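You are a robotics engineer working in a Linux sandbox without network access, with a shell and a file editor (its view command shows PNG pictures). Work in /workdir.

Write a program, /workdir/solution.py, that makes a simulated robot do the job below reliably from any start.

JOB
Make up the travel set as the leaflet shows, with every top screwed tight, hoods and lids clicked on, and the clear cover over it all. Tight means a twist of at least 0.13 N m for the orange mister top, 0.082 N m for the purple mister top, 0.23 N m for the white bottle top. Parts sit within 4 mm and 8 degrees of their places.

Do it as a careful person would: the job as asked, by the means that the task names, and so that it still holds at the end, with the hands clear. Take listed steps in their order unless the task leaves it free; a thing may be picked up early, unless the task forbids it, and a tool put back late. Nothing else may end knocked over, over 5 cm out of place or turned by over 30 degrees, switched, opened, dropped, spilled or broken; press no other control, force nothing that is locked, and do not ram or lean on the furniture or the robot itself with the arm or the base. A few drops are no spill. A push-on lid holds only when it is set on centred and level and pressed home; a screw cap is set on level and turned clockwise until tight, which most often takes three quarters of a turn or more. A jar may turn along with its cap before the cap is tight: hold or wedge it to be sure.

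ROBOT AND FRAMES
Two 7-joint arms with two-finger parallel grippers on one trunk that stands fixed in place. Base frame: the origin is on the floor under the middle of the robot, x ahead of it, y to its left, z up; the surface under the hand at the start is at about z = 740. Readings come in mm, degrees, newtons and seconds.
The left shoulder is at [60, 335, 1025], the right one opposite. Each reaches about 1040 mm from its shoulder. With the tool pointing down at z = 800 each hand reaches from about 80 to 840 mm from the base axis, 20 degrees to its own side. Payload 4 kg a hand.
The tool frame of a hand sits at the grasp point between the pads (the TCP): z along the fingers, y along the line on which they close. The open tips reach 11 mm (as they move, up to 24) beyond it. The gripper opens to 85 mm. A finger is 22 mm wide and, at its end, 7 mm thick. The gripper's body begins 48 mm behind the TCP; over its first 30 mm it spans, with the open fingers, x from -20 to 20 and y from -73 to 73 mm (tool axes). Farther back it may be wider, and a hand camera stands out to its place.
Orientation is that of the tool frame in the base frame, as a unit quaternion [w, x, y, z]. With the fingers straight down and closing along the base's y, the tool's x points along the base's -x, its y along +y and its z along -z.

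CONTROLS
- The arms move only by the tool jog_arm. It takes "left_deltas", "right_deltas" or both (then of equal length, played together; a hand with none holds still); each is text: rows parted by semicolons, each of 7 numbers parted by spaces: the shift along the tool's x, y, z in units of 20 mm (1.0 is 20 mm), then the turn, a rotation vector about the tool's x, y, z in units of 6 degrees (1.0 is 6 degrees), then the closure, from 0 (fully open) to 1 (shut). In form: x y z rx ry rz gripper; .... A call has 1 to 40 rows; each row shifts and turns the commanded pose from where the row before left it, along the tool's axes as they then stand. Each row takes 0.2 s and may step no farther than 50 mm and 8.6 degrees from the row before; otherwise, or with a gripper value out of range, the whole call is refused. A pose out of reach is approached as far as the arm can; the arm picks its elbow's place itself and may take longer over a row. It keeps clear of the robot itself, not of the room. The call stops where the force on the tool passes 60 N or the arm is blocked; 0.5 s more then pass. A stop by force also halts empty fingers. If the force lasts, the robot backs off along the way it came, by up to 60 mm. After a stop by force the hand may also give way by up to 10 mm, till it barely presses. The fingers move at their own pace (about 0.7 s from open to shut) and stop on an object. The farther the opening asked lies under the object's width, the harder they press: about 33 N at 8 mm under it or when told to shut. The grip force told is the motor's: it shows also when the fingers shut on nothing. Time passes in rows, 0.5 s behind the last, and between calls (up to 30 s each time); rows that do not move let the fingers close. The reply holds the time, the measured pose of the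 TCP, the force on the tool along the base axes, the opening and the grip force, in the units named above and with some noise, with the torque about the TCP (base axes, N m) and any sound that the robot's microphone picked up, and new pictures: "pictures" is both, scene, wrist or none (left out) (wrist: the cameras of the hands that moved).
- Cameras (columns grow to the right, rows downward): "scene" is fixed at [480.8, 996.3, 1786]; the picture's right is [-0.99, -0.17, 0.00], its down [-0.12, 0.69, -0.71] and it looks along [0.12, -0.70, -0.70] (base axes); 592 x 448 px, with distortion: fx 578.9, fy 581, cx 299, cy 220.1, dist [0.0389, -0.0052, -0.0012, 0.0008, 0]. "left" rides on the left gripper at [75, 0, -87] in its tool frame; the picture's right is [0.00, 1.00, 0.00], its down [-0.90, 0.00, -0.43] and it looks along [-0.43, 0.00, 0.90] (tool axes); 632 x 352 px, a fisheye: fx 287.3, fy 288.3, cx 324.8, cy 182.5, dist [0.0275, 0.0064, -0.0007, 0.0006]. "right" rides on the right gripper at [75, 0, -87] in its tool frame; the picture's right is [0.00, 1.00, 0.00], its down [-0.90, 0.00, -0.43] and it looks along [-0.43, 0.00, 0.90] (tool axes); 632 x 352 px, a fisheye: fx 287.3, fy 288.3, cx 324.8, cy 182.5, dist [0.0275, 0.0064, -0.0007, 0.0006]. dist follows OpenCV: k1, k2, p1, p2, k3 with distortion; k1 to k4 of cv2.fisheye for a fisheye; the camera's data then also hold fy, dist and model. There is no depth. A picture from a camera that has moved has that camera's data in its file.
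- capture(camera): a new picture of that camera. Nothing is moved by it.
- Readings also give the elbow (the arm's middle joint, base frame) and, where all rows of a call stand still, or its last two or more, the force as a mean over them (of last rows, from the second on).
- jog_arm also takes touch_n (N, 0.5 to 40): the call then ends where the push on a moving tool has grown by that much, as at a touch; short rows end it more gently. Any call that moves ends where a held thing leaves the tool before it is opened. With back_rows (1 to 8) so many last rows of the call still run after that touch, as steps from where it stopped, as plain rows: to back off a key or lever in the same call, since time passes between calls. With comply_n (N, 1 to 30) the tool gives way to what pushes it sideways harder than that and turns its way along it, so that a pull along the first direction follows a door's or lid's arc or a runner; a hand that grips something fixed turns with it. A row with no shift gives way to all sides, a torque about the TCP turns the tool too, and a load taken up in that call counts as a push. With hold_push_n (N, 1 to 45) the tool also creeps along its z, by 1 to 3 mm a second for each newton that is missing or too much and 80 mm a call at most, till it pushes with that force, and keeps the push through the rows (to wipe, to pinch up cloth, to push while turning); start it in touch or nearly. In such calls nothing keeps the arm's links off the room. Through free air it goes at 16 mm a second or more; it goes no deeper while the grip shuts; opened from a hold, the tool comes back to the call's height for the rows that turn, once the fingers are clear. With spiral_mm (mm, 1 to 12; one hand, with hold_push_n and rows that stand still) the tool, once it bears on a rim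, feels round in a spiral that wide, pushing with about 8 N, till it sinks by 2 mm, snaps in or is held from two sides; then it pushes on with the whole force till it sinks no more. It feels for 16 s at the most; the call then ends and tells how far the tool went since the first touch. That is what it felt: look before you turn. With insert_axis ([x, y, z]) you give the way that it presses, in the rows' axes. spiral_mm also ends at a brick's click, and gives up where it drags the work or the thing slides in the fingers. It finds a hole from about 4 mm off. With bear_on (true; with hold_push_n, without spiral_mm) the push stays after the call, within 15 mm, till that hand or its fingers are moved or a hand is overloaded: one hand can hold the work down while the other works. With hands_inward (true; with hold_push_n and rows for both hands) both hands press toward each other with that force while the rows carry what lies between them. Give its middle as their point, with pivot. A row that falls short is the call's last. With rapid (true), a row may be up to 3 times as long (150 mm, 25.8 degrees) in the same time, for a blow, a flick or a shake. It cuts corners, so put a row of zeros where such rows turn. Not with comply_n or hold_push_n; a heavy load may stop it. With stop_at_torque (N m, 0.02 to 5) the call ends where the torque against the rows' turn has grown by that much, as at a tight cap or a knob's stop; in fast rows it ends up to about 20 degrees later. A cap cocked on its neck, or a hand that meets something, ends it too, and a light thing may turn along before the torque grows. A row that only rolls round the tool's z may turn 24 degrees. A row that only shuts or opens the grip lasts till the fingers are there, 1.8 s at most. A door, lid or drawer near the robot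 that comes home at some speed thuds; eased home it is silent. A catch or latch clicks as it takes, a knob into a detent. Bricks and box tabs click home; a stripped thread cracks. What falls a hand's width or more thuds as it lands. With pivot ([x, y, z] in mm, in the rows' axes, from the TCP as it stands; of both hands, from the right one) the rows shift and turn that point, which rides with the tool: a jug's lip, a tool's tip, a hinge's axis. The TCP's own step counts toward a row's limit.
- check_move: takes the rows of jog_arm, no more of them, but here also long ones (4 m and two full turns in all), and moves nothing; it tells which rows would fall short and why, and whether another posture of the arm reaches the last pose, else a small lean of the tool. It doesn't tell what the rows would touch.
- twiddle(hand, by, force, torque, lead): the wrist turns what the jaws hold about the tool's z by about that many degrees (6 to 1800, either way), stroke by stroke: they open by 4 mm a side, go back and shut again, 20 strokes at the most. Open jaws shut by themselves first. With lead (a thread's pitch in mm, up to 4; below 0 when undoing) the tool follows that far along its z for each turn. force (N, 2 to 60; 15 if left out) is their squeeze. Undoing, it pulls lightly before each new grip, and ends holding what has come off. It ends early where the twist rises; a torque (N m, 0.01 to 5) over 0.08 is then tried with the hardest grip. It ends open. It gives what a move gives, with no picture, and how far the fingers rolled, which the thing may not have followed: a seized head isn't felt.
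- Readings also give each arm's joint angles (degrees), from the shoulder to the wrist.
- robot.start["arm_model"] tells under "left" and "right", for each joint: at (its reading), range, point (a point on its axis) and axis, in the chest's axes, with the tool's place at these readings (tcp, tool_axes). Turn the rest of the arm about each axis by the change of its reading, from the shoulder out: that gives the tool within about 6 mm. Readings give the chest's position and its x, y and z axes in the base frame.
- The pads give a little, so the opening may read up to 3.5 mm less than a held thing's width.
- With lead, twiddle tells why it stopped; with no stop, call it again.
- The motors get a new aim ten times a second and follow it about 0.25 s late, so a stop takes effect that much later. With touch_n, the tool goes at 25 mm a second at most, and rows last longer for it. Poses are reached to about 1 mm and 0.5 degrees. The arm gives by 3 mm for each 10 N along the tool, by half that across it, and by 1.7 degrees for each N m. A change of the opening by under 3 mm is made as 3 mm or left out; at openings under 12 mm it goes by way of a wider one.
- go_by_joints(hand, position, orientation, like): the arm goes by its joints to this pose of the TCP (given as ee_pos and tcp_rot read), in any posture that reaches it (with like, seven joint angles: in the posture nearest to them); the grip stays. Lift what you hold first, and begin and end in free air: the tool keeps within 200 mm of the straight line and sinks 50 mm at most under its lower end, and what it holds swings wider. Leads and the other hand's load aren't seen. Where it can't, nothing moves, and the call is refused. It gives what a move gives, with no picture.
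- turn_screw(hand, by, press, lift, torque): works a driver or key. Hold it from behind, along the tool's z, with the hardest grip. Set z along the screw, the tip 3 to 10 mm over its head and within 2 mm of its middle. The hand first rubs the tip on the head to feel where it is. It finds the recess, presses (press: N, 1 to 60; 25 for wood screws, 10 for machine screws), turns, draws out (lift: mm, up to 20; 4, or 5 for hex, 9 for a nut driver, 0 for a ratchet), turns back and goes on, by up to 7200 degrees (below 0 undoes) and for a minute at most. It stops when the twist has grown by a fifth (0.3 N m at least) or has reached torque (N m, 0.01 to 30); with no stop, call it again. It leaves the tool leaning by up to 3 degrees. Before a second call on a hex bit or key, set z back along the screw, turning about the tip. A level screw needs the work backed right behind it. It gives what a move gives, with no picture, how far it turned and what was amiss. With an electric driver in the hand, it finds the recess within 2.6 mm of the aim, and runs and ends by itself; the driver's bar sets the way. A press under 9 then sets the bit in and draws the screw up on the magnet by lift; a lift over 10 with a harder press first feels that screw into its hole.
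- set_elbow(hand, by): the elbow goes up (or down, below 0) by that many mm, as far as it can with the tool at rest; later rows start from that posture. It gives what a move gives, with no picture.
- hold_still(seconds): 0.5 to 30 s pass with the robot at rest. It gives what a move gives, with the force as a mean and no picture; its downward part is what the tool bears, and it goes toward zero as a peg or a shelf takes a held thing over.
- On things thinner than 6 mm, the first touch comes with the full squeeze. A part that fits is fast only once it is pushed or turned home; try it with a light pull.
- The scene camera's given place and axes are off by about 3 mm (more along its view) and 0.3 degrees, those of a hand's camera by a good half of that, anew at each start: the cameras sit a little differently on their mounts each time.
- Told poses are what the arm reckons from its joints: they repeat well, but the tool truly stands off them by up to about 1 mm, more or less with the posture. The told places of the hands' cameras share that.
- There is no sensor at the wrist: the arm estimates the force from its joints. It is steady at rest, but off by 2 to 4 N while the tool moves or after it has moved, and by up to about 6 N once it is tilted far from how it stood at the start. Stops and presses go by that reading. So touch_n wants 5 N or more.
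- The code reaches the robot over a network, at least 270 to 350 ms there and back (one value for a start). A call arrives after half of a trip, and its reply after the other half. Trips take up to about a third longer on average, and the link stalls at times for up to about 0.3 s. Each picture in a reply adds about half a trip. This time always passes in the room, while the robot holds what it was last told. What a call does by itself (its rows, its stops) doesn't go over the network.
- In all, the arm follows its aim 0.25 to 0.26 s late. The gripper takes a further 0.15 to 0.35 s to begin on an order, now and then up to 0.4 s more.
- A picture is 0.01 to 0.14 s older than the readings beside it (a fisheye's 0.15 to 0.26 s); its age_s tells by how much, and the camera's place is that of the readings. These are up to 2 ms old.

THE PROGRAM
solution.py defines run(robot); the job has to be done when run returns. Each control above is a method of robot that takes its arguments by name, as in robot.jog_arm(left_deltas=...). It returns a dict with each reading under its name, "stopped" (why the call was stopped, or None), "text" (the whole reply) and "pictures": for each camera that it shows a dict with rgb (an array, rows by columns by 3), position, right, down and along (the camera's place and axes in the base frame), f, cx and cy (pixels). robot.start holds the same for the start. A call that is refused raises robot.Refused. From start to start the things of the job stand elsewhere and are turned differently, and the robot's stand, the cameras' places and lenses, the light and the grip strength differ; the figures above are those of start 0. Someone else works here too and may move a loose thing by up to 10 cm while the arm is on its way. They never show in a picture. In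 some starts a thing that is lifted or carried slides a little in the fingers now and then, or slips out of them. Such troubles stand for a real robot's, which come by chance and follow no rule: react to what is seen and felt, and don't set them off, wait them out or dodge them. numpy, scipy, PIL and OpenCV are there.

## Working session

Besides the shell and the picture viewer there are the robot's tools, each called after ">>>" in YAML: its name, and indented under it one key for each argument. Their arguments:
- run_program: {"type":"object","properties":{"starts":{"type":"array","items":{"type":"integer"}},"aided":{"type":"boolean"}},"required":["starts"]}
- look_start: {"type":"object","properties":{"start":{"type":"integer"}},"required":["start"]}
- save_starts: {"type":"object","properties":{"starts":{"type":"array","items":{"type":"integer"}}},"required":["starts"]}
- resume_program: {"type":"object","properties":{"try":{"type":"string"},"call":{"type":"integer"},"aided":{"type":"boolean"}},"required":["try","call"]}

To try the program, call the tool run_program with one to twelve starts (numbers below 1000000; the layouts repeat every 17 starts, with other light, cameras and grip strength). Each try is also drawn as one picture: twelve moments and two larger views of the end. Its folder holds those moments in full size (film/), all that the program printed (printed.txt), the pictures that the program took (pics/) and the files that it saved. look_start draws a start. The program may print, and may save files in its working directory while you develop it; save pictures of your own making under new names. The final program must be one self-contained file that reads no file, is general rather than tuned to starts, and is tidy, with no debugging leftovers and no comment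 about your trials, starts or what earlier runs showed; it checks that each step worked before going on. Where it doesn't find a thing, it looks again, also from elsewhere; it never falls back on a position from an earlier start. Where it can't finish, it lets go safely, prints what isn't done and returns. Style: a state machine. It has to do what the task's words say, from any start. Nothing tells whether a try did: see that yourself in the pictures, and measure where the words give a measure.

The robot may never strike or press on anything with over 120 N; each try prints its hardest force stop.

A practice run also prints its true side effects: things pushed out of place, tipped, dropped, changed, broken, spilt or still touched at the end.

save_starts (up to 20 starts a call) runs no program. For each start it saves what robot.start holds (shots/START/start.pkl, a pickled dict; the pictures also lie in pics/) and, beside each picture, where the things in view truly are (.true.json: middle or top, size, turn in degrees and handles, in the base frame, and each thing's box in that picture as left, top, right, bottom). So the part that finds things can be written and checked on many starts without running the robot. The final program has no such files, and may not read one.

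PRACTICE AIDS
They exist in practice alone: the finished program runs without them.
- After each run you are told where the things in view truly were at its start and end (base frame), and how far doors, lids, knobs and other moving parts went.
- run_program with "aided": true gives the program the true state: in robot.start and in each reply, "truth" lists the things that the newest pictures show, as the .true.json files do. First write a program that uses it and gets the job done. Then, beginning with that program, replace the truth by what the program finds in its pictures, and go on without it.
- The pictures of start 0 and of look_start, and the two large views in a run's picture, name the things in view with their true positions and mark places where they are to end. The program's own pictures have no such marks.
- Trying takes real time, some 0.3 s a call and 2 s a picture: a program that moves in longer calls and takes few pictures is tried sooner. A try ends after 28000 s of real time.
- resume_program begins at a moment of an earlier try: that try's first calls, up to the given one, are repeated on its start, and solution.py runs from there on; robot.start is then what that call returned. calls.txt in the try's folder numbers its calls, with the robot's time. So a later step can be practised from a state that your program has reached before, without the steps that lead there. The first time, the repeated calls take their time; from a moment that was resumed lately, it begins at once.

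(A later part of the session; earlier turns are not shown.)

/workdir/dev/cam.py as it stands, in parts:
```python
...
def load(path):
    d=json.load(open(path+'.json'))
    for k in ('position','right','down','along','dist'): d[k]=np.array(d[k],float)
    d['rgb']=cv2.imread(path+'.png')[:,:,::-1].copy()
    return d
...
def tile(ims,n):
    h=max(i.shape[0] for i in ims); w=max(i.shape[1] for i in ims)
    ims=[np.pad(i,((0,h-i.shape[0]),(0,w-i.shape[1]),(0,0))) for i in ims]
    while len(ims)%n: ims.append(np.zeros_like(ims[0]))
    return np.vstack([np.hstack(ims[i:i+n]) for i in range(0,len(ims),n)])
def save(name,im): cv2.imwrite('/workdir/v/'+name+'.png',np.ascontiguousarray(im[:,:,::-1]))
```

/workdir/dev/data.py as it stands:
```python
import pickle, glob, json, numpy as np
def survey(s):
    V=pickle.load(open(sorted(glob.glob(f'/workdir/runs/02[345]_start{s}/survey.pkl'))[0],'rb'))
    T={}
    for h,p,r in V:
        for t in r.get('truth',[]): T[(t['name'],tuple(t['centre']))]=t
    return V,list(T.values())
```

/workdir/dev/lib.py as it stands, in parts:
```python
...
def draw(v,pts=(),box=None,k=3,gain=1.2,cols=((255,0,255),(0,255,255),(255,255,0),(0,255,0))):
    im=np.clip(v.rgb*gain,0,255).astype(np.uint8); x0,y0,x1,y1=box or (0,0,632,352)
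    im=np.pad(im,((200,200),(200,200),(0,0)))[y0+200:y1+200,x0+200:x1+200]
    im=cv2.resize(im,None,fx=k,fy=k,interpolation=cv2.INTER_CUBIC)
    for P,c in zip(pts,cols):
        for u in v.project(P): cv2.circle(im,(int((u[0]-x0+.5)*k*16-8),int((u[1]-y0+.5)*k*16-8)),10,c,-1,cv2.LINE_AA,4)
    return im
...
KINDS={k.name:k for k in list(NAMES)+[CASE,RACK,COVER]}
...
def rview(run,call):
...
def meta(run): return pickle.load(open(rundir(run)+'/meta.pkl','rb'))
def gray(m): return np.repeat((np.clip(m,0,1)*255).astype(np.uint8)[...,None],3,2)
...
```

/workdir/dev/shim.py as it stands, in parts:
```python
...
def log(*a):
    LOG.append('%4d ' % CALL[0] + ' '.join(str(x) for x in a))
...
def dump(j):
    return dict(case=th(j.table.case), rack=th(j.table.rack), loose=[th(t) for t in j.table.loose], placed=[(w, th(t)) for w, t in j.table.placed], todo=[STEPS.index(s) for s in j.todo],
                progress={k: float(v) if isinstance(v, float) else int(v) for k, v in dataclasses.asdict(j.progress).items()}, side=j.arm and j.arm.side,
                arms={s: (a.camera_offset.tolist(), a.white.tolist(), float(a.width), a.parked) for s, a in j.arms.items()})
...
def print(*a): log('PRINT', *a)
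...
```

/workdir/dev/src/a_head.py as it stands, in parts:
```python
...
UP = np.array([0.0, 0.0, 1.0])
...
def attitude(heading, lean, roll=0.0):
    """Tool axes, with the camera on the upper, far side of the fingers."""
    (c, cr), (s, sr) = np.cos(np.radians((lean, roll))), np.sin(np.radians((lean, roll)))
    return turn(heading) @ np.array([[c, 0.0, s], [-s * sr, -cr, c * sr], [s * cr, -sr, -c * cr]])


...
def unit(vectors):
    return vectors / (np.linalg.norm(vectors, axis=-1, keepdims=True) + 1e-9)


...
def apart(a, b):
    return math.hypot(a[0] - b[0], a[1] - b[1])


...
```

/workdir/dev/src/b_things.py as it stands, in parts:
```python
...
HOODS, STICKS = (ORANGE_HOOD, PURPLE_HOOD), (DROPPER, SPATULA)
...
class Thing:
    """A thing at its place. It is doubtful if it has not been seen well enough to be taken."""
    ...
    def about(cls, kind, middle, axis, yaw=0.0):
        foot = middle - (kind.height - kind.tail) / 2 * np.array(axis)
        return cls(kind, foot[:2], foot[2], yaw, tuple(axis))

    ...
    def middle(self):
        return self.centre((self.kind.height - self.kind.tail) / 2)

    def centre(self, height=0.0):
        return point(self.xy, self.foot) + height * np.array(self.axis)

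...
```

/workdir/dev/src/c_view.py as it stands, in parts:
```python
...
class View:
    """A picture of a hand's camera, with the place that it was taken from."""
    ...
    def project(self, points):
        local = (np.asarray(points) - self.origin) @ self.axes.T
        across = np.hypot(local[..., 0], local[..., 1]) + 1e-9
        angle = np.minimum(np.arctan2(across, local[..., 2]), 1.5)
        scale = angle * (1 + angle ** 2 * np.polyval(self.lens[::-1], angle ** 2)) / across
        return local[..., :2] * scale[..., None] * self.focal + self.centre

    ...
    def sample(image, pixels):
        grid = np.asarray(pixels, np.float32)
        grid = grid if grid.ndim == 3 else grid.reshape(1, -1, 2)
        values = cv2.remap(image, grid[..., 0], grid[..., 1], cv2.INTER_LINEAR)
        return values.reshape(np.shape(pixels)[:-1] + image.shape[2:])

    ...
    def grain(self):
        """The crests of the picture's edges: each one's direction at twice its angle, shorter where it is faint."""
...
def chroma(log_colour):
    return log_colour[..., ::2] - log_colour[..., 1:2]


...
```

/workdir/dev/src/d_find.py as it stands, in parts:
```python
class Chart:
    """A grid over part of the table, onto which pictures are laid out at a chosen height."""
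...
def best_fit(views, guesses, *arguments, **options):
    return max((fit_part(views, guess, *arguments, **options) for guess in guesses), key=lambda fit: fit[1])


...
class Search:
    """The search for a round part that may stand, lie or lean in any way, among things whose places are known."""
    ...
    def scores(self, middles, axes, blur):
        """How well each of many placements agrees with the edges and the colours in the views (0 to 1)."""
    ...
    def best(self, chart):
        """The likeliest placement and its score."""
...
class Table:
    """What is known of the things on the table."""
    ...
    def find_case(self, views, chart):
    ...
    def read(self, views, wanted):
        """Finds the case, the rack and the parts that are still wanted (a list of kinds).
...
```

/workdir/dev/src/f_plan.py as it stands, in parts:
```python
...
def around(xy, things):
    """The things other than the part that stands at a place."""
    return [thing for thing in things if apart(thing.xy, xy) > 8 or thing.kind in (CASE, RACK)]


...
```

```bash
cd /workdir/dev; cat shim.py mk.py
```

```text
# ======== DEV SHIM ========
import pickle, base64, zlib, time, traceback, dataclasses
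np.set_printoptions(suppress=True, precision=2, linewidth=220)
KINDS = {k.name: k for k in (MISTER, GREEN, YELLOW, PINK, ORANGE_TOP, PURPLE_TOP, ORANGE_HOOD, PURPLE_HOOD, CAP, POT, LID, FUNNEL, DROPPER, SPATULA, CASE, RACK, COVER)}
LOG = []; META = {}; CALL = [0]; JOB = [None]; QUIET = [0]
def log(*a):
    LOG.append('%4d ' % CALL[0] + ' '.join(str(x) for x in a))
def T(t): return '%s(%.1f,%.1f,%.1f y%.1f %s%s)' % (t.kind.name[:9], *t.xy, t.foot, t.yaw, 'ax%.1f,%.1f' % tuple(np.degrees(t.axis[:2])) if t.tilt < 12 else 't%.0f az%.0f' % (t.tilt, azimuth(t.axis)), ' ?' * t.doubtful)
def PS(p): return '%s h%.1f l%.1f r%.1f' % (p.grip.round(1), p.heading, p.lean, p.roll)
class Spy:
    def __init__(s, r): s.r = r; s.start = r.start; s.Refused = r.Refused; s.truth = r.start.get('truth')
    def __getattr__(s, n):
        f = getattr(s.r, n)
        def g(**k):
            CALL[0] += 1
            try: r = f(**k)
            except s.Refused as e: log('  . REFUSED', n, e); raise
            if r.get('truth'): s.truth = r['truth']
            notes = [l[:140] for l in r['text'].split('\n') if l and not l.startswith(('left_', 'right_', 'chest', 'time_s', 'left joints', 'right joints', 'truth', 'picture'))]
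            h = k.get('hand') or k.get('camera') or ('left' if 'left_deltas' in k else 'right')
            ax = Rotation.from_quat(np.roll(r[h + '_tcp_rot'], -1)).as_matrix(); p = Pose.of(np.array(r[h + '_ee_pos']), ax)
            log('  .', n[:3], h[0], '%.0fs' % r['time_s'], PS(p), 'F', r[h + '_wrist_force'], 'o', r[h + '_opening'], r[h + '_grip_force'],
                'J', np.round(r[h + '_joint angles']).astype(int) if n[0] == 'g' else '', {x: k[x] for x in k if x in ('touch_n', 'spiral_mm')} or '', notes or '')
            return r
        return g
_look = Arm.look
def look(self, *a):
    v = _look(self, *a); v.call = CALL[0]
    META[CALL[0]] = (self.side, {k: x for k, x in v.picture.items() if k != 'rgb'}, v.tcp, v.tool, v.opening, self.camera_offset, self.white)
    tr = self.robot.truth
    if tr and JOB[0].todo:
        key = JOB[0].step.kind.name.split()[-1] if JOB[0].step.kind is not MISTER else 'mister bottle'
        log('    truth', '; '.join('%s %s y%d t%d %s' % (t['name'][:13], [int(x) for x in t['centre'][:2]], t['yaw'], t['tilt'], [int(x) for x in t['foot_top_z']]) for t in tr if (key in t['name'] or t['name'] == 'travel case' or t['tilt'] > 3)))
    return v
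Arm.look = look
th = lambda t: (t.kind.name, [float(x) for x in t.xy], float(t.foot), float(t.yaw), tuple(float(x) for x in t.axis), bool(t.doubtful))
ht = lambda t: Thing(KINDS[t[0]], np.array(t[1]), *t[2:])
_fp = fit_part
def best_fit(views, guesses, *a, **k):
    g = max(guesses, key=lambda g: _fp(views, g, *a, **k)[1]); return fit_part(views, g, *a, **k)
def fit_part(views, part, freedom, *a, **k):
    r, s = _fp(views, part, freedom, *a, **k); view = views[0]
    if not QUIET[0]:
        log('    fit', T(part), '->', T(r), 'top', r.top, 's%.2f' % s)
        META.setdefault('fits', []).append((view.call, part.kind.name, part.xy, part.foot, part.yaw, part.axis, freedom, a, k, (r.xy, r.foot, r.yaw, r.axis), s))
    return r, s
_best = Search.best
def best(self, chart):
    QUIET[0] = 1; r = _best(self, chart); QUIET[0] = 0; log('    search', self.kind.name, r[0] and T(r[0]), '%.3f' % r[1])
    META.setdefault('searches', []).append(([v.call for v in self.views], self.kind.name, [th(t) for t in self.things], (chart.x.mean(), chart.y.mean()), r[0] and th(r[0]), r[1], JOB[0].robot.truth)); return r
Search.best = best
_fc = fit_case
def fit_case(views, case, *a):
    r, s = _fc(views, case, *a); log('    case', T(r), 's%.2f' % s); return r, s
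_tt = Job.turn_tight
def turn_tight(self, holder, first, last):
    rest, move, tw = holder.pose.heading, self.arm.move, []
    def spy(*a, **k):
        r = move(*a, **k)
        if k.get('swing') == 6: tw.append(wrap(rest - holder.pose.heading) / GIVE)
        return r
    self.arm.move = spy
    try: return _tt(self, holder, first, last)
    finally: del self.arm.move; log('    twists', self.step.kind.name, 'stroke %.0f' % (first.heading - last.heading), np.round(tw, 2))
Job.turn_tight = turn_tight
def dump(j):
    return dict(case=th(j.table.case), rack=th(j.table.rack), loose=[th(t) for t in j.table.loose], placed=[(w, th(t)) for w, t in j.table.placed], todo=[STEPS.index(s) for s in j.todo],
                progress={k: float(v) if isinstance(v, float) else int(v) for k, v in dataclasses.asdict(j.progress).items()}, side=j.arm and j.arm.side,
                arms={s: (a.camera_offset.tolist(), a.white.tolist(), float(a.width), a.parked) for s, a in j.arms.items()})
def restore(j, d):
    j.table.case, j.table.rack = ht(d['case']), ht(d['rack']); j.table.loose = [ht(t) for t in d['loose']]; j.table.placed = [(w, ht(t)) for w, t in d['placed']]
    j.todo = list(STEPS[-d['todo']:]) if isinstance(d['todo'], int) else [STEPS[i] for i in d['todo']]; j.surveys = 1; j.arm = j.arms.get(d['side'])
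    j.progress = Progress(**d['progress']) if 'progress' in d else Progress(set_in=d['fastening'])
    if j.progress.set_in: j.part = j.table.placed[-1][1]
    for s, (o, w, width, parked) in d['arms'].items():
        a = j.arms[s]; a.camera_offset, a.white, a.width, a.parked = np.array(o), np.array(w), width, parked
class Halt(Exception): pass
def traced(name):
    f = getattr(Job, name)
    def g(self):
        if name in ('choose', 'fasten'):
            META.setdefault('states', {})[CALL[0]] = dump(self)
            if name == 'choose' and len(STEPS) - len(self.todo) >= STOP: raise Halt()
        log('==', name, self.todo and self.step)
        try: r = f(self)
        except (Trouble, self.robot.Refused) as e:
            log('!! TROUBLE' if str(e) != '-' else 'trouble', name, e)
            if ONE_TROUBLE and name not in ('approach', 'choose'): raise Halt()
            raise
        if name == 'survey': log('    world', [T(t) for t in self.table.things()], [a.camera_offset for a in self.arms.values()])
        if name in ('choose', 'put_aside') and r.__name__ in ('approach', 'deliver'):
            p = self.plan; log('    plan', p.side, T(self.part), 'take', PS(p.take), 'leave', PS(p.leave), p.hold if name == 'choose' else '', '' if p.end is self.goal else 'VIA ' + T(p.end))
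        if name == 'inspect': log('    inspected', r.__name__, T((self.table.loose if r.__name__ == 'choose' else self.table.things())[-1]))
        if name == 'check' and r.__name__ == 'review' or name in ('press_with_tips', 'put_aside', 'show'): log('!!', name, self.step, r.__name__)
        return r
    g.__name__ = name; setattr(Job, name, g)
for n in 'survey choose inspect approach grip put_aside show set_down aim insert press release fasten press_with_tips screw check review recover give_up finish'.split():
    traced(n)
def print(*a): log('PRINT', *a)
def run(robot):
    import builtins
    j = JOB[0] = Job(Spy(robot)); t0 = time.process_time()
    if STATE:
        CALL[0] = STATE[0]; restore(j, STATE[1]); real = j.survey
        def first():
            j.survey = real; return j.fasten if j.progress.set_in else j.choose
        j.survey = first
    try: j.run()
    except Halt: pass
    except Exception: log('!! CRASH', traceback.format_exc())
    open('log.txt', 'w').write('\n'.join(LOG) + '\n'); pickle.dump(META, open('meta.pkl', 'wb'))
    builtins.print('left', len(j.todo), 'cpu %.0f' % (time.process_time() - t0), *[l[:900 if 'CRASH' in l else 110] for l in LOG if '!!' in l][:SHOW], sep=' | ')
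"""python dev/mk.py [stop=N] [one=1] [from=RUN:CALL] [extra=file] | final"""
import sys, glob, pickle
a = dict(x.split('=') for x in sys.argv[1:] if '=' in x)
src = ''.join(open(f).read() for f in sorted(glob.glob('/workdir/dev/src/[a-y]_*.py')))
if 'final' not in sys.argv:
    state = None
    if 'from' in a:
        run, call = a['from'].split(':'); st = pickle.load(open(glob.glob('/workdir/runs/' + run + '*/meta.pkl')[0], 'rb'))['states']
        state = (int(call), st[int(call)])
    if 'extra' in a: src += '\n' + open('/workdir/dev/' + a['extra']).read()
    src += '\nSTOP = %s; ONE_TROUBLE = %s; STATE = %r; SHOW = %s\n' % (a.get('stop', 99), a.get('one', 0), state, a.get('show', 6)) + open('/workdir/dev/shim.py').read()
open('/workdir/solution.py', 'w').write(src); compile(src, 's', 'exec')
```

```bash
cd /workdir; cat > dev/t6.py <<'EOF'
exec(open('/workdir/dev/lib.py').read())
ht=lambda t: Thing(KINDS[t[0]],np.array(t[1]),*t[2:])
def X(s): return meta('044_start%d'%s)['x6']
def crop(v,p,r=70,k=2,pts=()):
    u=v.project(np.array(p,float)).astype(int); return draw(v,pts,(u[0]-r,u[1]-r,u[0]+r,u[1]+r),k)
def grid(ims,n):
    ims=list(ims); ims+= [ims[0]*0]*(-len(ims)%n)
    return np.vstack([np.hstack(ims[i:i+n]) for i in range(0,len(ims),n)])
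EOF
python - <<'EOF'
exec(open('/workdir/dev/t6.py').read())
ims=[]
for s in range(17,29):
    x=X(s)
    for n,t,g,calls in x['close']:
        if 'bottle' in n:
            print(s,n,np.round(t['centre']),'yaw',t['yaw'],'tilt',t['tilt'],t['foot_top_z'], t.get('size'))
            if len(ims)<20:
                ims.append(crop(rview('044_start%d'%s,calls[0]),t['centre'],90,1.6 if 0 else 2))
print(x['truth'][0].keys())
save('a',grid(ims,5))
EOF
```

```text
17 mister bottle [620. 156. 757.] yaw -162.0 tilt 90 [734.0, 779.0] [33.0, 33.0, 90.0]
17 mister bottle [774. 116. 787.] yaw -111.0 tilt 90 [764.0, 809.0] [33.0, 33.0, 90.0]
18 mister bottle [667. 142. 786.] yaw -105.0 tilt 91 [762.0, 810.0] [33.0, 33.0, 90.0]
18 mister bottle [704. -36. 787.] yaw -120.0 tilt 90 [763.0, 810.0] [33.0, 33.0, 90.0]
19 mister bottle [751. 201. 786.] yaw -116.0 tilt 90 [762.0, 810.0] [33.0, 33.0, 90.0]
19 mister bottle [728.  48. 786.] yaw -18.0 tilt 82 [760.0, 812.0] [33.0, 33.0, 90.0]
20 mister bottle [746.  -8. 786.] yaw -96.0 tilt 89 [765.0, 807.0] [33.0, 33.0, 90.0]
20 mister bottle [755.  61. 786.] yaw -143.0 tilt 90 [762.0, 810.0] [33.0, 33.0, 90.0]
21 mister bottle [587. 234. 756.] yaw -7.0 tilt 90 [732.0, 780.0] [33.0, 33.0, 90.0]
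21 mister bottle [619. 217. 756.] yaw -7.0 tilt 90 [736.0, 777.0] [33.0, 33.0, 90.0]
22 mister bottle [587. 252. 757.] yaw 122.0 tilt 90 [733.0, 780.0] [33.0, 33.0, 90.0]
22 mister bottle [780. 155. 787.] yaw 69.0 tilt 90 [764.0, 809.0] [33.0, 33.0, 90.0]
23 mister bottle [714. 165. 785.] yaw -103.0 tilt 95 [758.0, 813.0] [33.0, 33.0, 90.0]
23 mister bottle [ 627. -118.  774.] yaw -97.0 tilt 63 [733.0, 815.0] [33.0, 33.0, 90.0]
24 mister bottle [718. 311. 756.] yaw 92.0 tilt 90 [735.0, 778.0] [33.0, 33.0, 90.0]
24 mister bottle [748. 278. 768.] yaw 82.0 tilt 90 [748.0, 788.0] [33.0, 33.0, 90.0]
25 mister bottle [621. 163. 786.] yaw 94.0 tilt 88 [764.0, 808.0] [33.0, 33.0, 90.0]
25 mister bottle [616.  99. 786.] yaw -26.0 tilt 90 [766.0, 806.0] [33.0, 33.0, 90.0]
26 mister bottle [578. 111. 757.] yaw -172.0 tilt 90 [739.0, 774.0] [33.0, 33.0, 90.0]
26 mister bottle [615. 127. 786.] yaw 150.0 tilt 90 [766.0, 806.0] [33.0, 33.0, 90.0]
27 mister bottle [622. 234. 756.] yaw 83.0 tilt 90 [736.0, 777.0] [33.0, 33.0, 90.0]
27 mister bottle [672. 145. 787.] yaw 146.0 tilt 90 [767.0, 806.0] [33.0, 33.0, 90.0]
28 mister bottle [ 644. -103.  757.] yaw -136.0 tilt 90 [733.0, 780.0] [33.0, 33.0, 90.0]
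28 mister bottle [ 670. -203.  757.] yaw -85.0 tilt 90 [734.0, 779.0] [33.0, 33.0, 90.0]
dict_keys(['name', 'centre', 'size', 'yaw', 'tilt', 'foot_top_z'])
```

View /workdir/v/a.png

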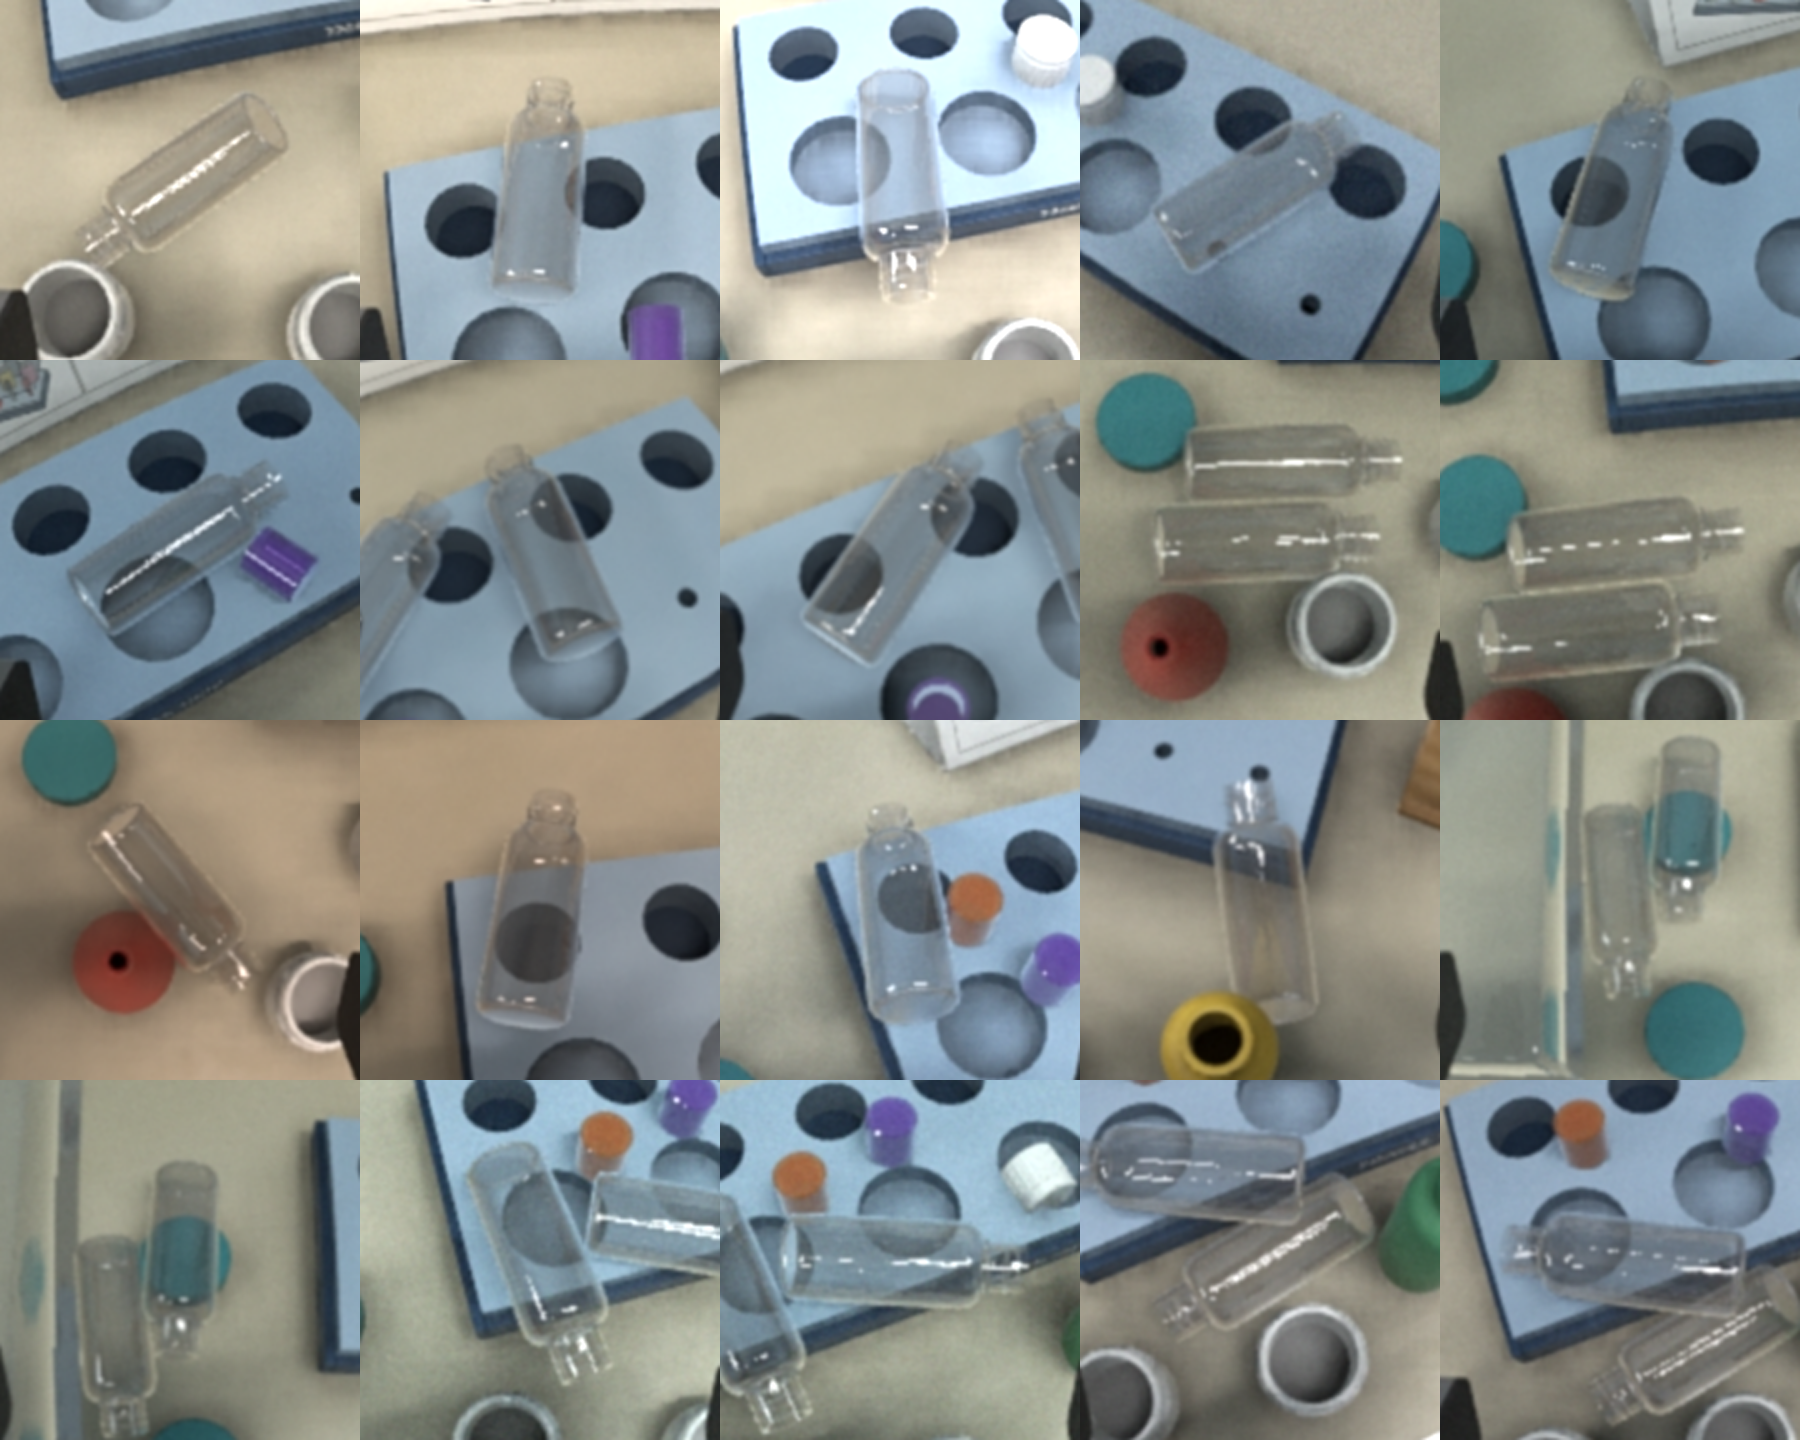

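```bash
cd /workdir; cat >> dev/t6.py <<'EOF'
def kind_of(name):
    for k,n in NAMES.items():
        if n in name: return k
def firstviews(s):
    run='044_start%d'%s; m=meta(run); calls=sorted(k for k in m if isinstance(k,int)); out=[]
    last={m[c][0]:m[c] for c in calls}
    for c in calls[:8]:
        v=rview(run,c); l=last[m[c][0]]; out.append(View(v.picture,v.tcp,v.tool,v.opening,l[5],l[6]))
    return out
EOF
cat > /tmp/gt.py <<'EOF'
exec(open('/workdir/dev/t6.py').read())
GT={}
for s in range(17,29):
    x=X(s); run='044_start%d'%s; G=[]
    for n,t,g,calls in x['close']:
        k=KINDS[n]; V=[rview(run,c) for c in calls]; S=Search(V,k,[])
        for m in S.maps: m[...,2]=m[...,3]
        ax=np.array([-attitude(a,-t['tilt'])[:,2] for a in range(0,360,4)]); mid=np.tile(t['centre'],(len(ax),1)).astype(float)
        sc=S.scores(mid,ax,1.5); o=np.argsort(-sc)[:3]
        f,sup=best_fit(V,[Thing.about(k,mid[0],ax[i]) for i in o],(1,1,1,2,2,3),pivot=S.centre)
        G.append((f,sup,calls,g)); print(s,n,np.round(t['centre']),t['tilt'],'->',f.middle.round(0),round(f.tilt),'sup %.2f edge %.2f'%(sup,S.scores(f.middle[None],np.array([f.axis]),0.9)[0]))
    GT[s]=[((f.kind.name,f.xy,f.foot,f.yaw,f.axis),sup,c,g) for f,sup,c,g in G]
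pickle.dump(GT,open('/workdir/dev/gt44.pkl','wb'))
EOF
time python /tmp/gt.py
python - <<'EOF'
exec(open('/workdir/dev/t6.py').read())
x=X(20); V=[rview('044_start20',c) for c in x['rounds'][0]]
save('a',grid([draw(V[i],k=1) for i in (1,2,5,6)],2))
EOF
```

```text
17 mister bottle [620. 156. 757.] 90 -> [619. 157. 758.] 89 sup 0.47 edge 0.16
17 mister bottle [774. 116. 787.] 90 -> [774. 116. 787.] 90 sup 0.39 edge 0.17
17 orange hood [ 665. -200.  751.] 90 -> [ 665. -200.  752.] 91 sup 0.71 edge 0.27
17 purple hood [704.  92. 769.] 90 -> [704.  93. 768.] 89 sup 0.62 edge 0.39
18 mister bottle [667. 142. 786.] 91 -> [666. 142. 786.] 91 sup 0.47 edge 0.20
18 mister bottle [704. -36. 787.] 90 -> [704. -35. 787.] 87 sup 0.41 edge 0.15
18 orange hood [ 779. -176.  820.] 24 -> [ 779. -177.  820.] 25 sup 0.09 edge 0.02
18 purple hood [ 650. -367.  752.] 0 -> [ 650. -366.  752.] 0 sup 0.06 edge 0.00
19 mister bottle [751. 201. 786.] 90 -> [751. 202. 786.] 88 sup 0.43 edge 0.18
19 mister bottle [728.  48. 786.] 82 -> [728.  48. 786.] 81 sup 0.45 edge 0.19
19 orange hood [636. 231. 752.] 0 -> [637. 232. 751.] 1 sup 0.82 edge 0.56
19 purple hood [704.  16. 781.] 90 -> [705.  16. 781.] 91 sup 0.65 edge 0.28
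20 mister bottle [746.  -8. 786.] 89 -> [747.  -9. 786.] 89 sup 0.41 edge 0.17
20 mister bottle [755.  61. 786.] 90 -> [755.  61. 786.] 90 sup 0.37 edge 0.18
20 orange hood [692. 135. 769.] 90 -> [692. 135. 769.] 90 sup 0.73 edge 0.45
20 purple hood [695.  72. 770.] 180 -> [694.  72. 770.] 180 sup 0.65 edge 0.49
21 mister bottle [587. 234. 756.] 90 -> [587. 233. 755.] 90 sup 0.44 edge 0.18
21 mister bottle [619. 217. 756.] 90 -> [618. 216. 756.] 89 sup 0.44 edge 0.20
21 orange hood [694. 155. 774.] 48 -> [695. 155. 774.] 46 sup 0.65 edge 0.43
21 purple hood [682.  22. 769.] 90 -> [683.  21. 769.] 92 sup 0.55 edge 0.31
22 mister bottle [587. 252. 757.] 90 -> [587. 253. 757.] 91 sup 0.42 edge 0.13
22 mister bottle [780. 155. 787.] 90 -> [781. 155. 786.] 89 sup 0.39 edge 0.16
22 orange hood [ 606. -115.  751.] 90 -> [ 605. -115.  750.] 91 sup 0.67 edge 0.29
22 purple hood [687. -74. 782.] 0 -> [686. -74. 782.] 0 sup 0.71 edge 0.50
23 mister bottle [714. 165. 785.] 95 -> [714. 165. 785.] 96 sup 0.44 edge 0.17
23 mister bottle [ 627. -118.  774.] 63 -> [ 628. -118.  772.] 62 sup 0.38 edge 0.20
23 orange hood [706. 138. 782.] 0 -> [705. 139. 781.] 2 sup 0.70 edge 0.47
23 purple hood [673. 114. 782.] 0 -> [673. 114. 781.] 0 sup 0.74 edge 0.50
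24 mister bottle [718. 311. 756.] 90 -> [718. 311. 756.] 90 sup 0.33 edge 0.13
24 mister bottle [748. 278. 768.] 90 -> [748. 278. 766.] 90 sup 0.38 edge 0.16
24 orange hood [678. -57. 782.] 0 -> [678. -57. 781.] 1 sup 0.77 edge 0.44
24 purple hood [ 990. -324.  751.] 90 -> [ 989. -324.  751.] 90 sup 0.67 edge 0.39
25 mister bottle [621. 163. 786.] 88 -> [620. 163. 786.] 89 sup 0.47 edge 0.19
25 mister bottle [616.  99. 786.] 90 -> [616.  99. 786.] 90 sup 0.47 edge 0.16
25 orange hood [663. 124. 782.] 0 -> [663. 124. 781.] 0 sup 0.79 edge 0.49
25 purple hood [675.  80. 782.] 0 -> [675.  79. 782.] 1 sup 0.65 edge 0.46
26 mister bottle [578. 111. 757.] 90 -> [578. 111. 756.] 89 sup 0.47 edge 0.17
26 mister bottle [615. 127. 786.] 90 -> [615. 127. 786.] 88 sup 0.48 edge 0.18
26 orange hood [677. 122. 782.] 0 -> [677. 122. 781.] 1 sup 0.75 edge 0.51
26 purple hood [652.  55. 782.] 0 -> [652.  55. 781.] 0 sup 0.74 edge 0.48
27 mister bottle [622. 234. 756.] 90 -> [622. 235. 756.] 91 sup 0.42 edge 0.14
27 mister bottle [672. 145. 787.] 90 -> [672. 145. 786.] 89 sup 0.42 edge 0.17
27 orange hood [630.  30. 751.] 90 -> [632.  31. 751.] 91 sup 0.78 edge 0.41
27 purple hood [ 541. -421.  752.] 0 -> [ 540. -420.  751.] 0 sup 0.77 edge 0.55
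28 mister bottle [ 644. -103.  757.] 90 -> [ 645. -102.  756.] 89 sup 0.37 edge 0.16
28 mister bottle [ 670. -203.  757.] 90 -> [ 670. -203.  757.] 89 sup 0.31 edge 0.07
28 orange hood [ 594. -103.  751.] 90 -> [ 593. -103.  751.] 91 sup 0.64 edge 0.26
28 purple hood [711.  31. 769.] 90 -> [710.  31. 769.] 89 sup 0.59 edge 0.27
real	0m15.942s
user	0m15.697s
sys	0m0.550s
```

View /workdir/v/a.png

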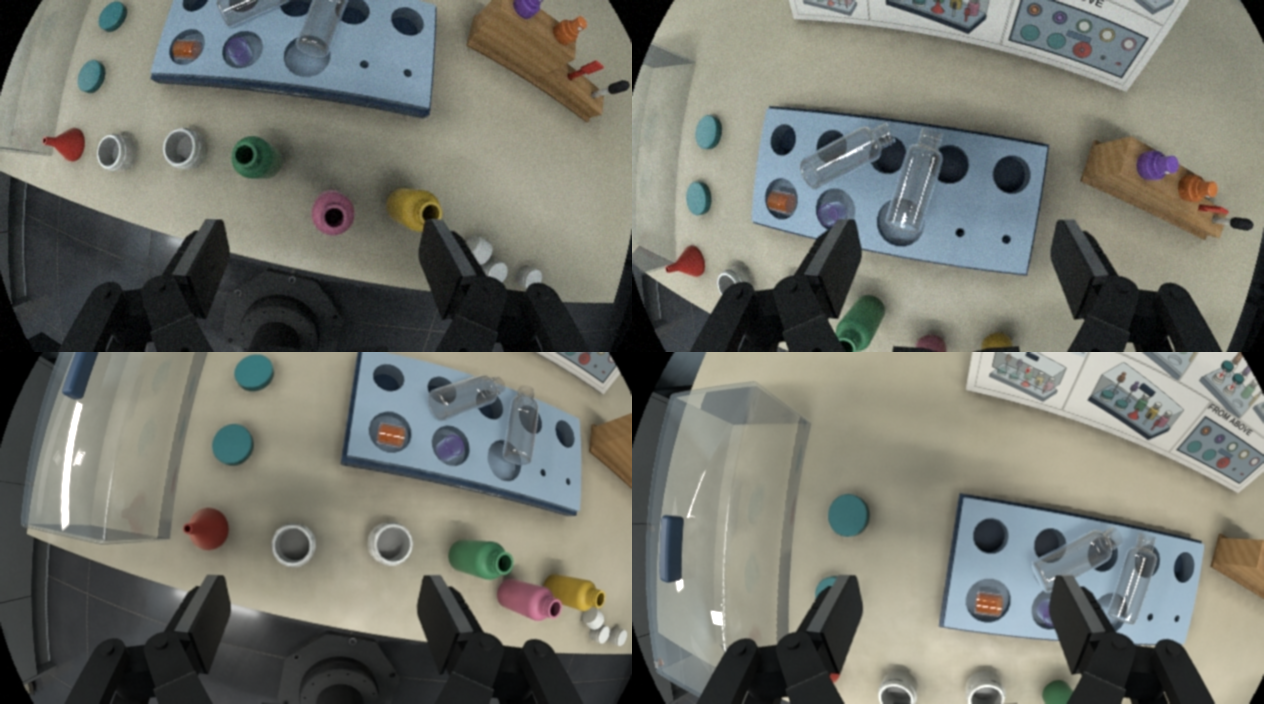

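```bash
cd /workdir; cat >> dev/t6.py <<'EOF'
GT=pickle.load(open('/workdir/dev/gt44.pkl','rb'))
def gts(s): return [(ht(t),c,g) for t,sup,c,g in GT[s]]
EOF
cat > /tmp/a.py <<'EOF'
exec(open('/workdir/dev/t6.py').read())
def ridges(v,d=2.0):
    grey=v.log.mean(2); best=np.zeros(grey.shape,np.float32); out=np.zeros(grey.shape+(2,),np.float32)
    px=np.dstack(np.indices(grey.shape)[::-1]).astype(np.float32)
    for a in np.radians(np.arange(0,180,22.5)):
        n=np.array([math.cos(a),math.sin(a)]); t=np.array([-n[1],n[0]])
        sm=sum(v.sample(grey,px+k*t) for k in (-3,-2,-1,0,1,2,3))/7
        r=np.maximum(0,sm-np.maximum(v.sample(sm,px+d*n),v.sample(sm,px-d*n)))
        out+=r[...,None]*np.float32([math.cos(2*a),math.sin(2*a)])
    return out
ims=[]
for s in (17,20,23,28):
    x=X(s); run='044_start%d'%s; V=[rview(run,c) for c in x['rounds'][0]]
    for p,c,g in gts(s)[:2]:
        v=min(V,key=lambda v:apart(v.origin,p.middle)); u=v.project(p.middle).astype(int)
        R=np.linalg.norm(ridges(v),axis=2); G=np.linalg.norm(v.grain(),axis=2)
        rel=v.log-v.table; ch=chroma(rel); gy=np.exp(-0.5*(((ch-(-0.055,0.12))**2).sum(2))/0.05**2)
        def cr(m): 
            m=np.pad(m,((100,100),(100,100),(0,0))); return cv2.resize(m[u[1]+100-55:u[1]+100+55,u[0]+100-55:u[0]+100+55],None,fx=2,fy=2)
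        ims+=[cr(np.clip(v.rgb*1.2,0,255).astype(np.uint8)),cr(gray(R/0.12)),cr(gray(G)),cr(gray(gy))]
save('a',grid(ims,8))
for s in range(17,29):
    x=X(s); run='044_start%d'%s; V=[rview(run,c) for c in x['rounds'][0]]
    for p,c,g in gts(s)[:2]:
        v=min(V,key=lambda v:apart(v.origin,p.middle)); P=np.array([p.centre(h)+d*unit(np.cross(p.axis,UP)) for h in range(8,62,3) for d in (-11,-8,-5,5,8,11)])
        rel=v.sample(v.log,v.project(P))-v.table; print(s,round(p.middle[2]),np.median(chroma(rel),0),np.median(rel[:,1]).round(2),end=' | ')
    print()
EOF
python /tmp/a.py
```

```text
17 758 [-0.01  0.03] -0.25 | 17 787 [-0.12  0.18] -0.18 | 
18 786 [-0.13  0.18] -0.26 | 18 787 [-0.12  0.17] -0.25 | 
19 786 [-0.11  0.18] -0.22 | 19 786 [-0.11  0.17] -0.33 | 
20 786 [-0.1   0.17] -0.27 | 20 786 [-0.13  0.19] -0.28 | 
21 755 [-0.02  0.05] -0.4 | 21 756 [-0.03  0.05] -0.4 | 
22 757 [-0.02  0.05] -0.36 | 22 786 [-0.11  0.18] -0.4 | 
23 785 [-0.09  0.16] -0.15 | 23 772 [0.02 0.02] -0.32 | 
24 756 [-0.04  0.08] -0.48 | 24 766 [-0.18  0.13] -0.52 | 
25 786 [-0.1   0.16] -0.38 | 25 786 [-0.12  0.17] -0.29 | 
26 756 [-0.02  0.06] -0.32 | 26 786 [-0.11  0.18] -0.37 | 
27 756 [-0.02  0.06] -0.37 | 27 786 [-0.1   0.17] -0.1 | 
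28 756 [-0.01  0.05] -0.34 | 28 757 [-0.    0.04] -0.18 | 
```

View /workdir/v/a.png

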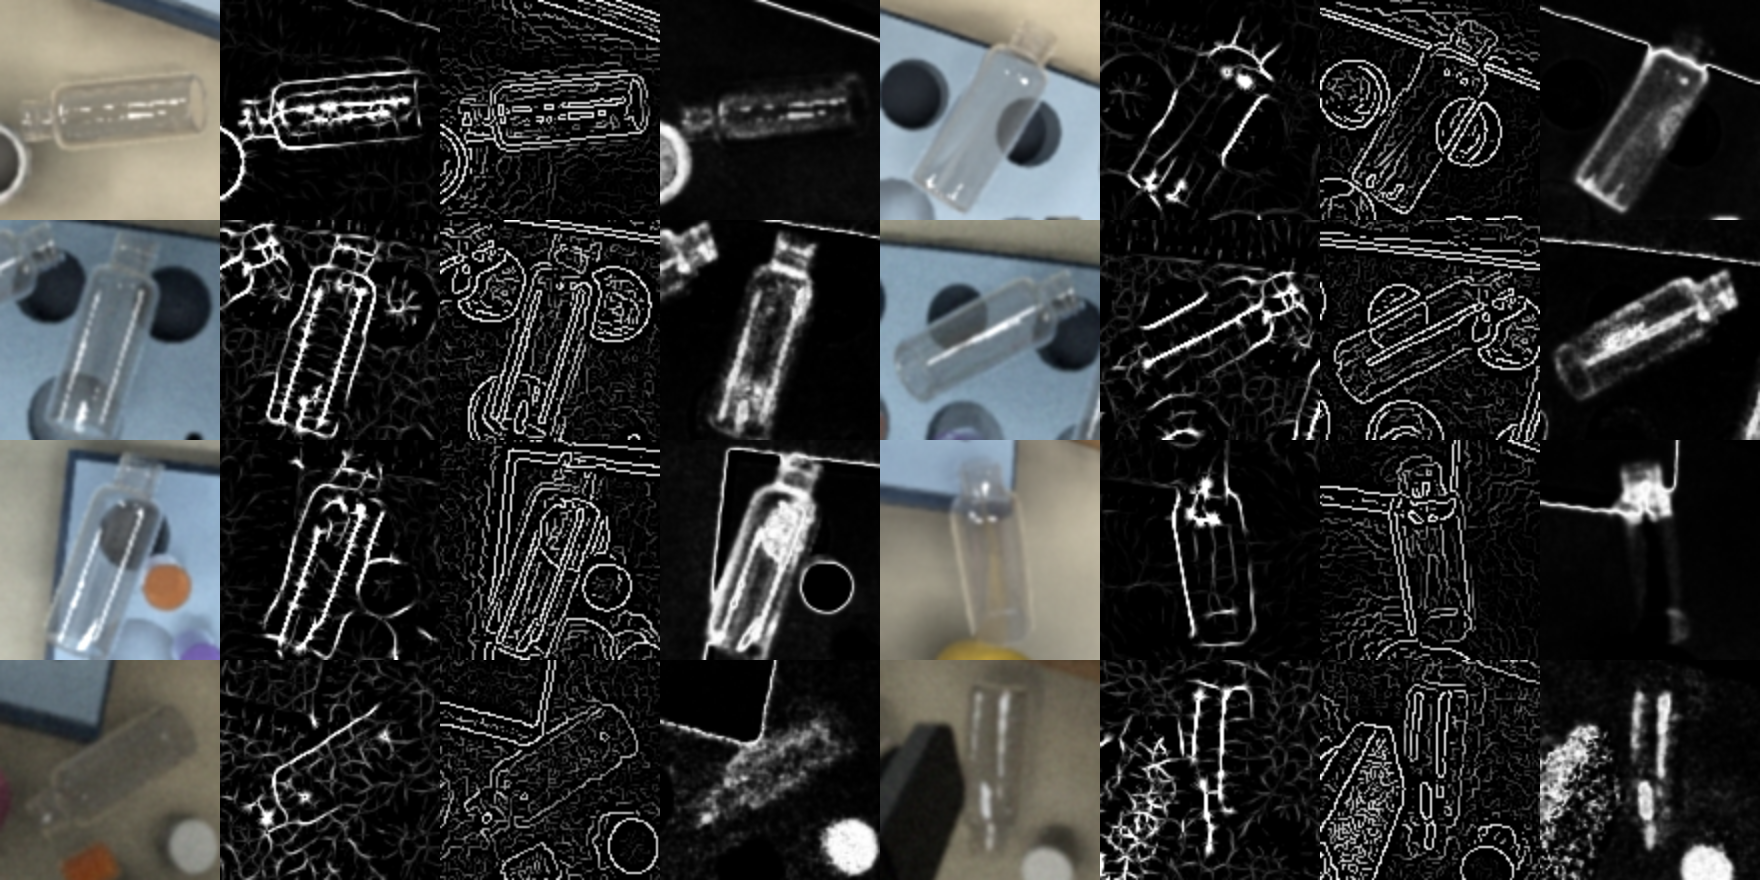

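```bash
cd /workdir; cat > dev/t_wide.py <<'EOF'
"""python dev/t_wide.py a b [kinds] [patch file]: wide and close searches for the fallen parts of run 044"""
exec(open('/workdir/dev/t6.py').read())
import time
want=sys.argv[3].split(',') if len(sys.argv)>3 else ['bottle']
for f in sys.argv[4:]:
    if f.endswith('.py'): exec(open(f).read())
for s in range(int(sys.argv[1]),int(sys.argv[2])):
    x=X(s); run='044_start%d'%s; known=[ht(t) for t in x['known']]; G=gts(s); R=[[rview(run,c) for c in r] for r in x['rounds']]
    if s==19:
        T=Table(); T.case=known[0]; T.find_case(R[0],T.WHOLE); known[0]=T.case
    for i,(p,calls,g) in enumerate(G):
        if not any(w in p.kind.name for w in want) or GT[s][i][1]<0.2: continue
        things=known+[q for q,_,_ in G if q is not p]; out='%d %-6s z%3.0f t%3.0f'%(s,p.kind.name[:6],p.middle[2],p.tilt); t0=time.time()
        for V in R[:1 if 'one' in sys.argv else 2]:
            S=Search(V,p.kind,things); f,sc=S.best(Table.REACHABLE); ts=S.scores(p.middle[None],np.array([p.axis]),0.9)[0]
            ok=f is not None and np.linalg.norm(f.middle-p.middle)<30
            out+=' | W %s %.3f (true %.3f)'%('ok' if ok else 'NO%s'%(f and f.middle.astype(int)),sc,ts)
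        V=[rview(run,c) for c in calls]; S=Search(V,p.kind,things); f,sc=S.best(Chart.around(g,70,4))
        f,sup=best_fit(S.views,[f],(2,2,2,4,4,8),pivot=S.centre); d=np.linalg.norm(f.middle-p.middle); a=math.degrees(math.acos(np.clip(np.dot(f.axis,p.axis),-1,1)))
        if p.kind in HOODS: a=min(a,180-a)
        out+=' | C %s %.3f s%.2f'%('ok' if d<3.5 and a<8 else 'NO d%.0f a%.0f'%(d,a),sc,sup)
        S=Search(V,p.kind,things+[p]); f,sc=S.best(Chart.around(g,110,4))
        if f: f,sup=best_fit(S.views,[f],(2,2,2,4,4,8),pivot=S.centre); out+=' | false %.3f s%.2f'%(sc,sup)
        print(out,'%.0fs'%(time.time()-t0),flush=True)
EOF
cat > dev/par.sh <<'EOF'
export OMP_NUM_THREADS=1 OPENBLAS_NUM_THREADS=1
python /workdir/dev/t_wide.py 17 23 "$@" > /tmp/p1.txt 2>&1 &
python /workdir/dev/t_wide.py 23 29 "$@" > /tmp/p2.txt 2>&1; wait; cat /tmp/p1.txt /tmp/p2.txt > /tmp/p.txt
EOF
time bash dev/par.sh bottle one; cat /tmp/p.txt
```

```text
17 mister z758 t 89 | W NO[891  -3 782] 0.141 (true 0.120) | C ok 0.129 s0.48 | false 0.085 s0.33 15s
17 mister z787 t 90 | W NO[890  -4 783] 0.144 (true 0.109) | C NO d73 a69 0.094 s0.29 | false 0.144 s0.45 14s
18 mister z786 t 91 | W NO[889 343 848] 0.146 (true 0.140) | C ok 0.151 s0.47 | false 0.099 s0.34 14s
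18 mister z787 t 87 | W NO[917 305 794] 0.155 (true 0.131) | C NO d53 a71 0.097 s0.30 | false 0.096 s0.33 15s
19 mister z786 t 88 | W NO[855 112 802] 0.167 (true 0.132) | C ok 0.137 s0.42 | false 0.161 s0.41 14s
19 mister z786 t 81 | W NO[865 120 783] 0.171 (true 0.129) | C ok 0.148 s0.46 | false 0.135 s0.30 14s
20 mister z786 t 89 | W NO[861 -21 877] 0.167 (true 0.095) | C NO d21 a178 0.105 s0.35 | false 0.113 s0.19 14s
20 mister z786 t 90 | W NO[919 145 786] 0.175 (true 0.125) | C ok 0.130 s0.35 | false 0.118 s0.29 14s
21 mister z755 t 90 | W NO[ 896 -127  810] 0.153 (true 0.037) | C NO d36 a77 0.117 s0.30 | false 0.104 s0.31 14s
21 mister z756 t 89 | W NO[901 -92 821] 0.157 (true 0.053) | C NO d46 a75 0.146 s0.30 | false 0.107 s0.30 14s
22 mister z757 t 91 | W NO[575 221 880] 0.139 (true 0.106) | C NO d61 a98 0.108 s0.23 | false 0.183 s0.37 15s
22 mister z786 t 89 | W ok 0.117 (true 0.117) | C NO d3 a9 0.119 s0.38 | false 0.091 s0.40 14s
23 mister z785 t 96 | W NO[841  58 784] 0.154 (true 0.097) | C ok 0.118 s0.44 | false 0.171 s0.42 15s
23 mister z772 t 62 | W NO[840  60 786] 0.158 (true 0.138) | C ok 0.135 s0.36 | false 0.074 s0.23 14s
24 mister z756 t 90 | W NO[897 122 863] 0.108 (true 0.009) | C NO d40 a71 0.140 s0.34 | false 0.089 s0.31 14s
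24 mister z766 t 90 | W NO[732 299 795] 0.181 (true 0.152) | C NO d5 a4 0.209 s0.43 | false 0.099 s0.32 14s
25 mister z786 t 89 | W NO[620 131 783] 0.178 (true 0.096) | C ok 0.142 s0.47 | false 0.147 s0.41 14s
25 mister z786 t 90 | W NO[ 898 -124  812] 0.167 (true 0.109) | C NO d36 a102 0.118 s0.32 | false 0.117 s0.39 14s
26 mister z756 t 89 | W NO[880 -32 804] 0.169 (true 0.052) | C NO d43 a58 0.149 s0.33 | false 0.168 s0.34 14s
26 mister z786 t 88 | W NO[878 -30 808] 0.167 (true 0.098) | C NO d40 a107 0.148 s0.31 | false 0.214 s0.41 14s
27 mister z756 t 91 | W NO[660 162 785] 0.104 (true 0.110) | C NO d47 a85 0.084 s0.27 | false 0.123 s0.32 13s
27 mister z786 t 89 | W ok 0.099 (true 0.144) | C NO d43 a74 0.105 s0.31 | false 0.128 s0.25 14s
28 mister z756 t 89 | W NO[910 123 815] 0.132 (true 0.082) | C ok 0.117 s0.37 | false 0.082 s0.27 14s
28 mister z757 t 89 | W NO[894 129 843] 0.130 (true 0.044) | C NO d71 a125 0.092 s0.31 | false 0.077 s0.23 14s
real	2m52.380s
user	5m36.495s
sys	0m3.809s
```

```bash
cd /workdir; cat > /tmp/a.py <<'EOF'
exec(open('/workdir/dev/t6.py').read())
def veil(v):
    rel=cv2.GaussianBlur(v.log,(0,0),1.3)-v.table; ch=chroma(rel); L=rel[...,1]; out=0
    for tint,sp,lo,hi in (((-0.022,0.056),0.022,-0.6,-0.12),((-0.10,0.165),0.035,-0.9,-0.0)):
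        be=np.maximum(0,np.maximum(lo-L,L-hi)); out=np.maximum(out,np.exp(-0.5*(((ch-tint)**2).sum(2)/sp**2+(be/0.08)**2)))
    return out
ims=[]
for s,i in ((17,5),(21,5),(23,1),(28,1),(22,5),(26,5)):
    x=X(s); run='044_start%d'%s; v=rview(run,x['rounds'][0][i]); ims+=[draw(v,k=1),gray(veil(v)*v.free)]
save('a',cv2.resize(grid(ims,4),None,fx=0.75,fy=0.75,interpolation=cv2.INTER_AREA))
EOF
python /tmp/a.py
```

```text
(no output)
```

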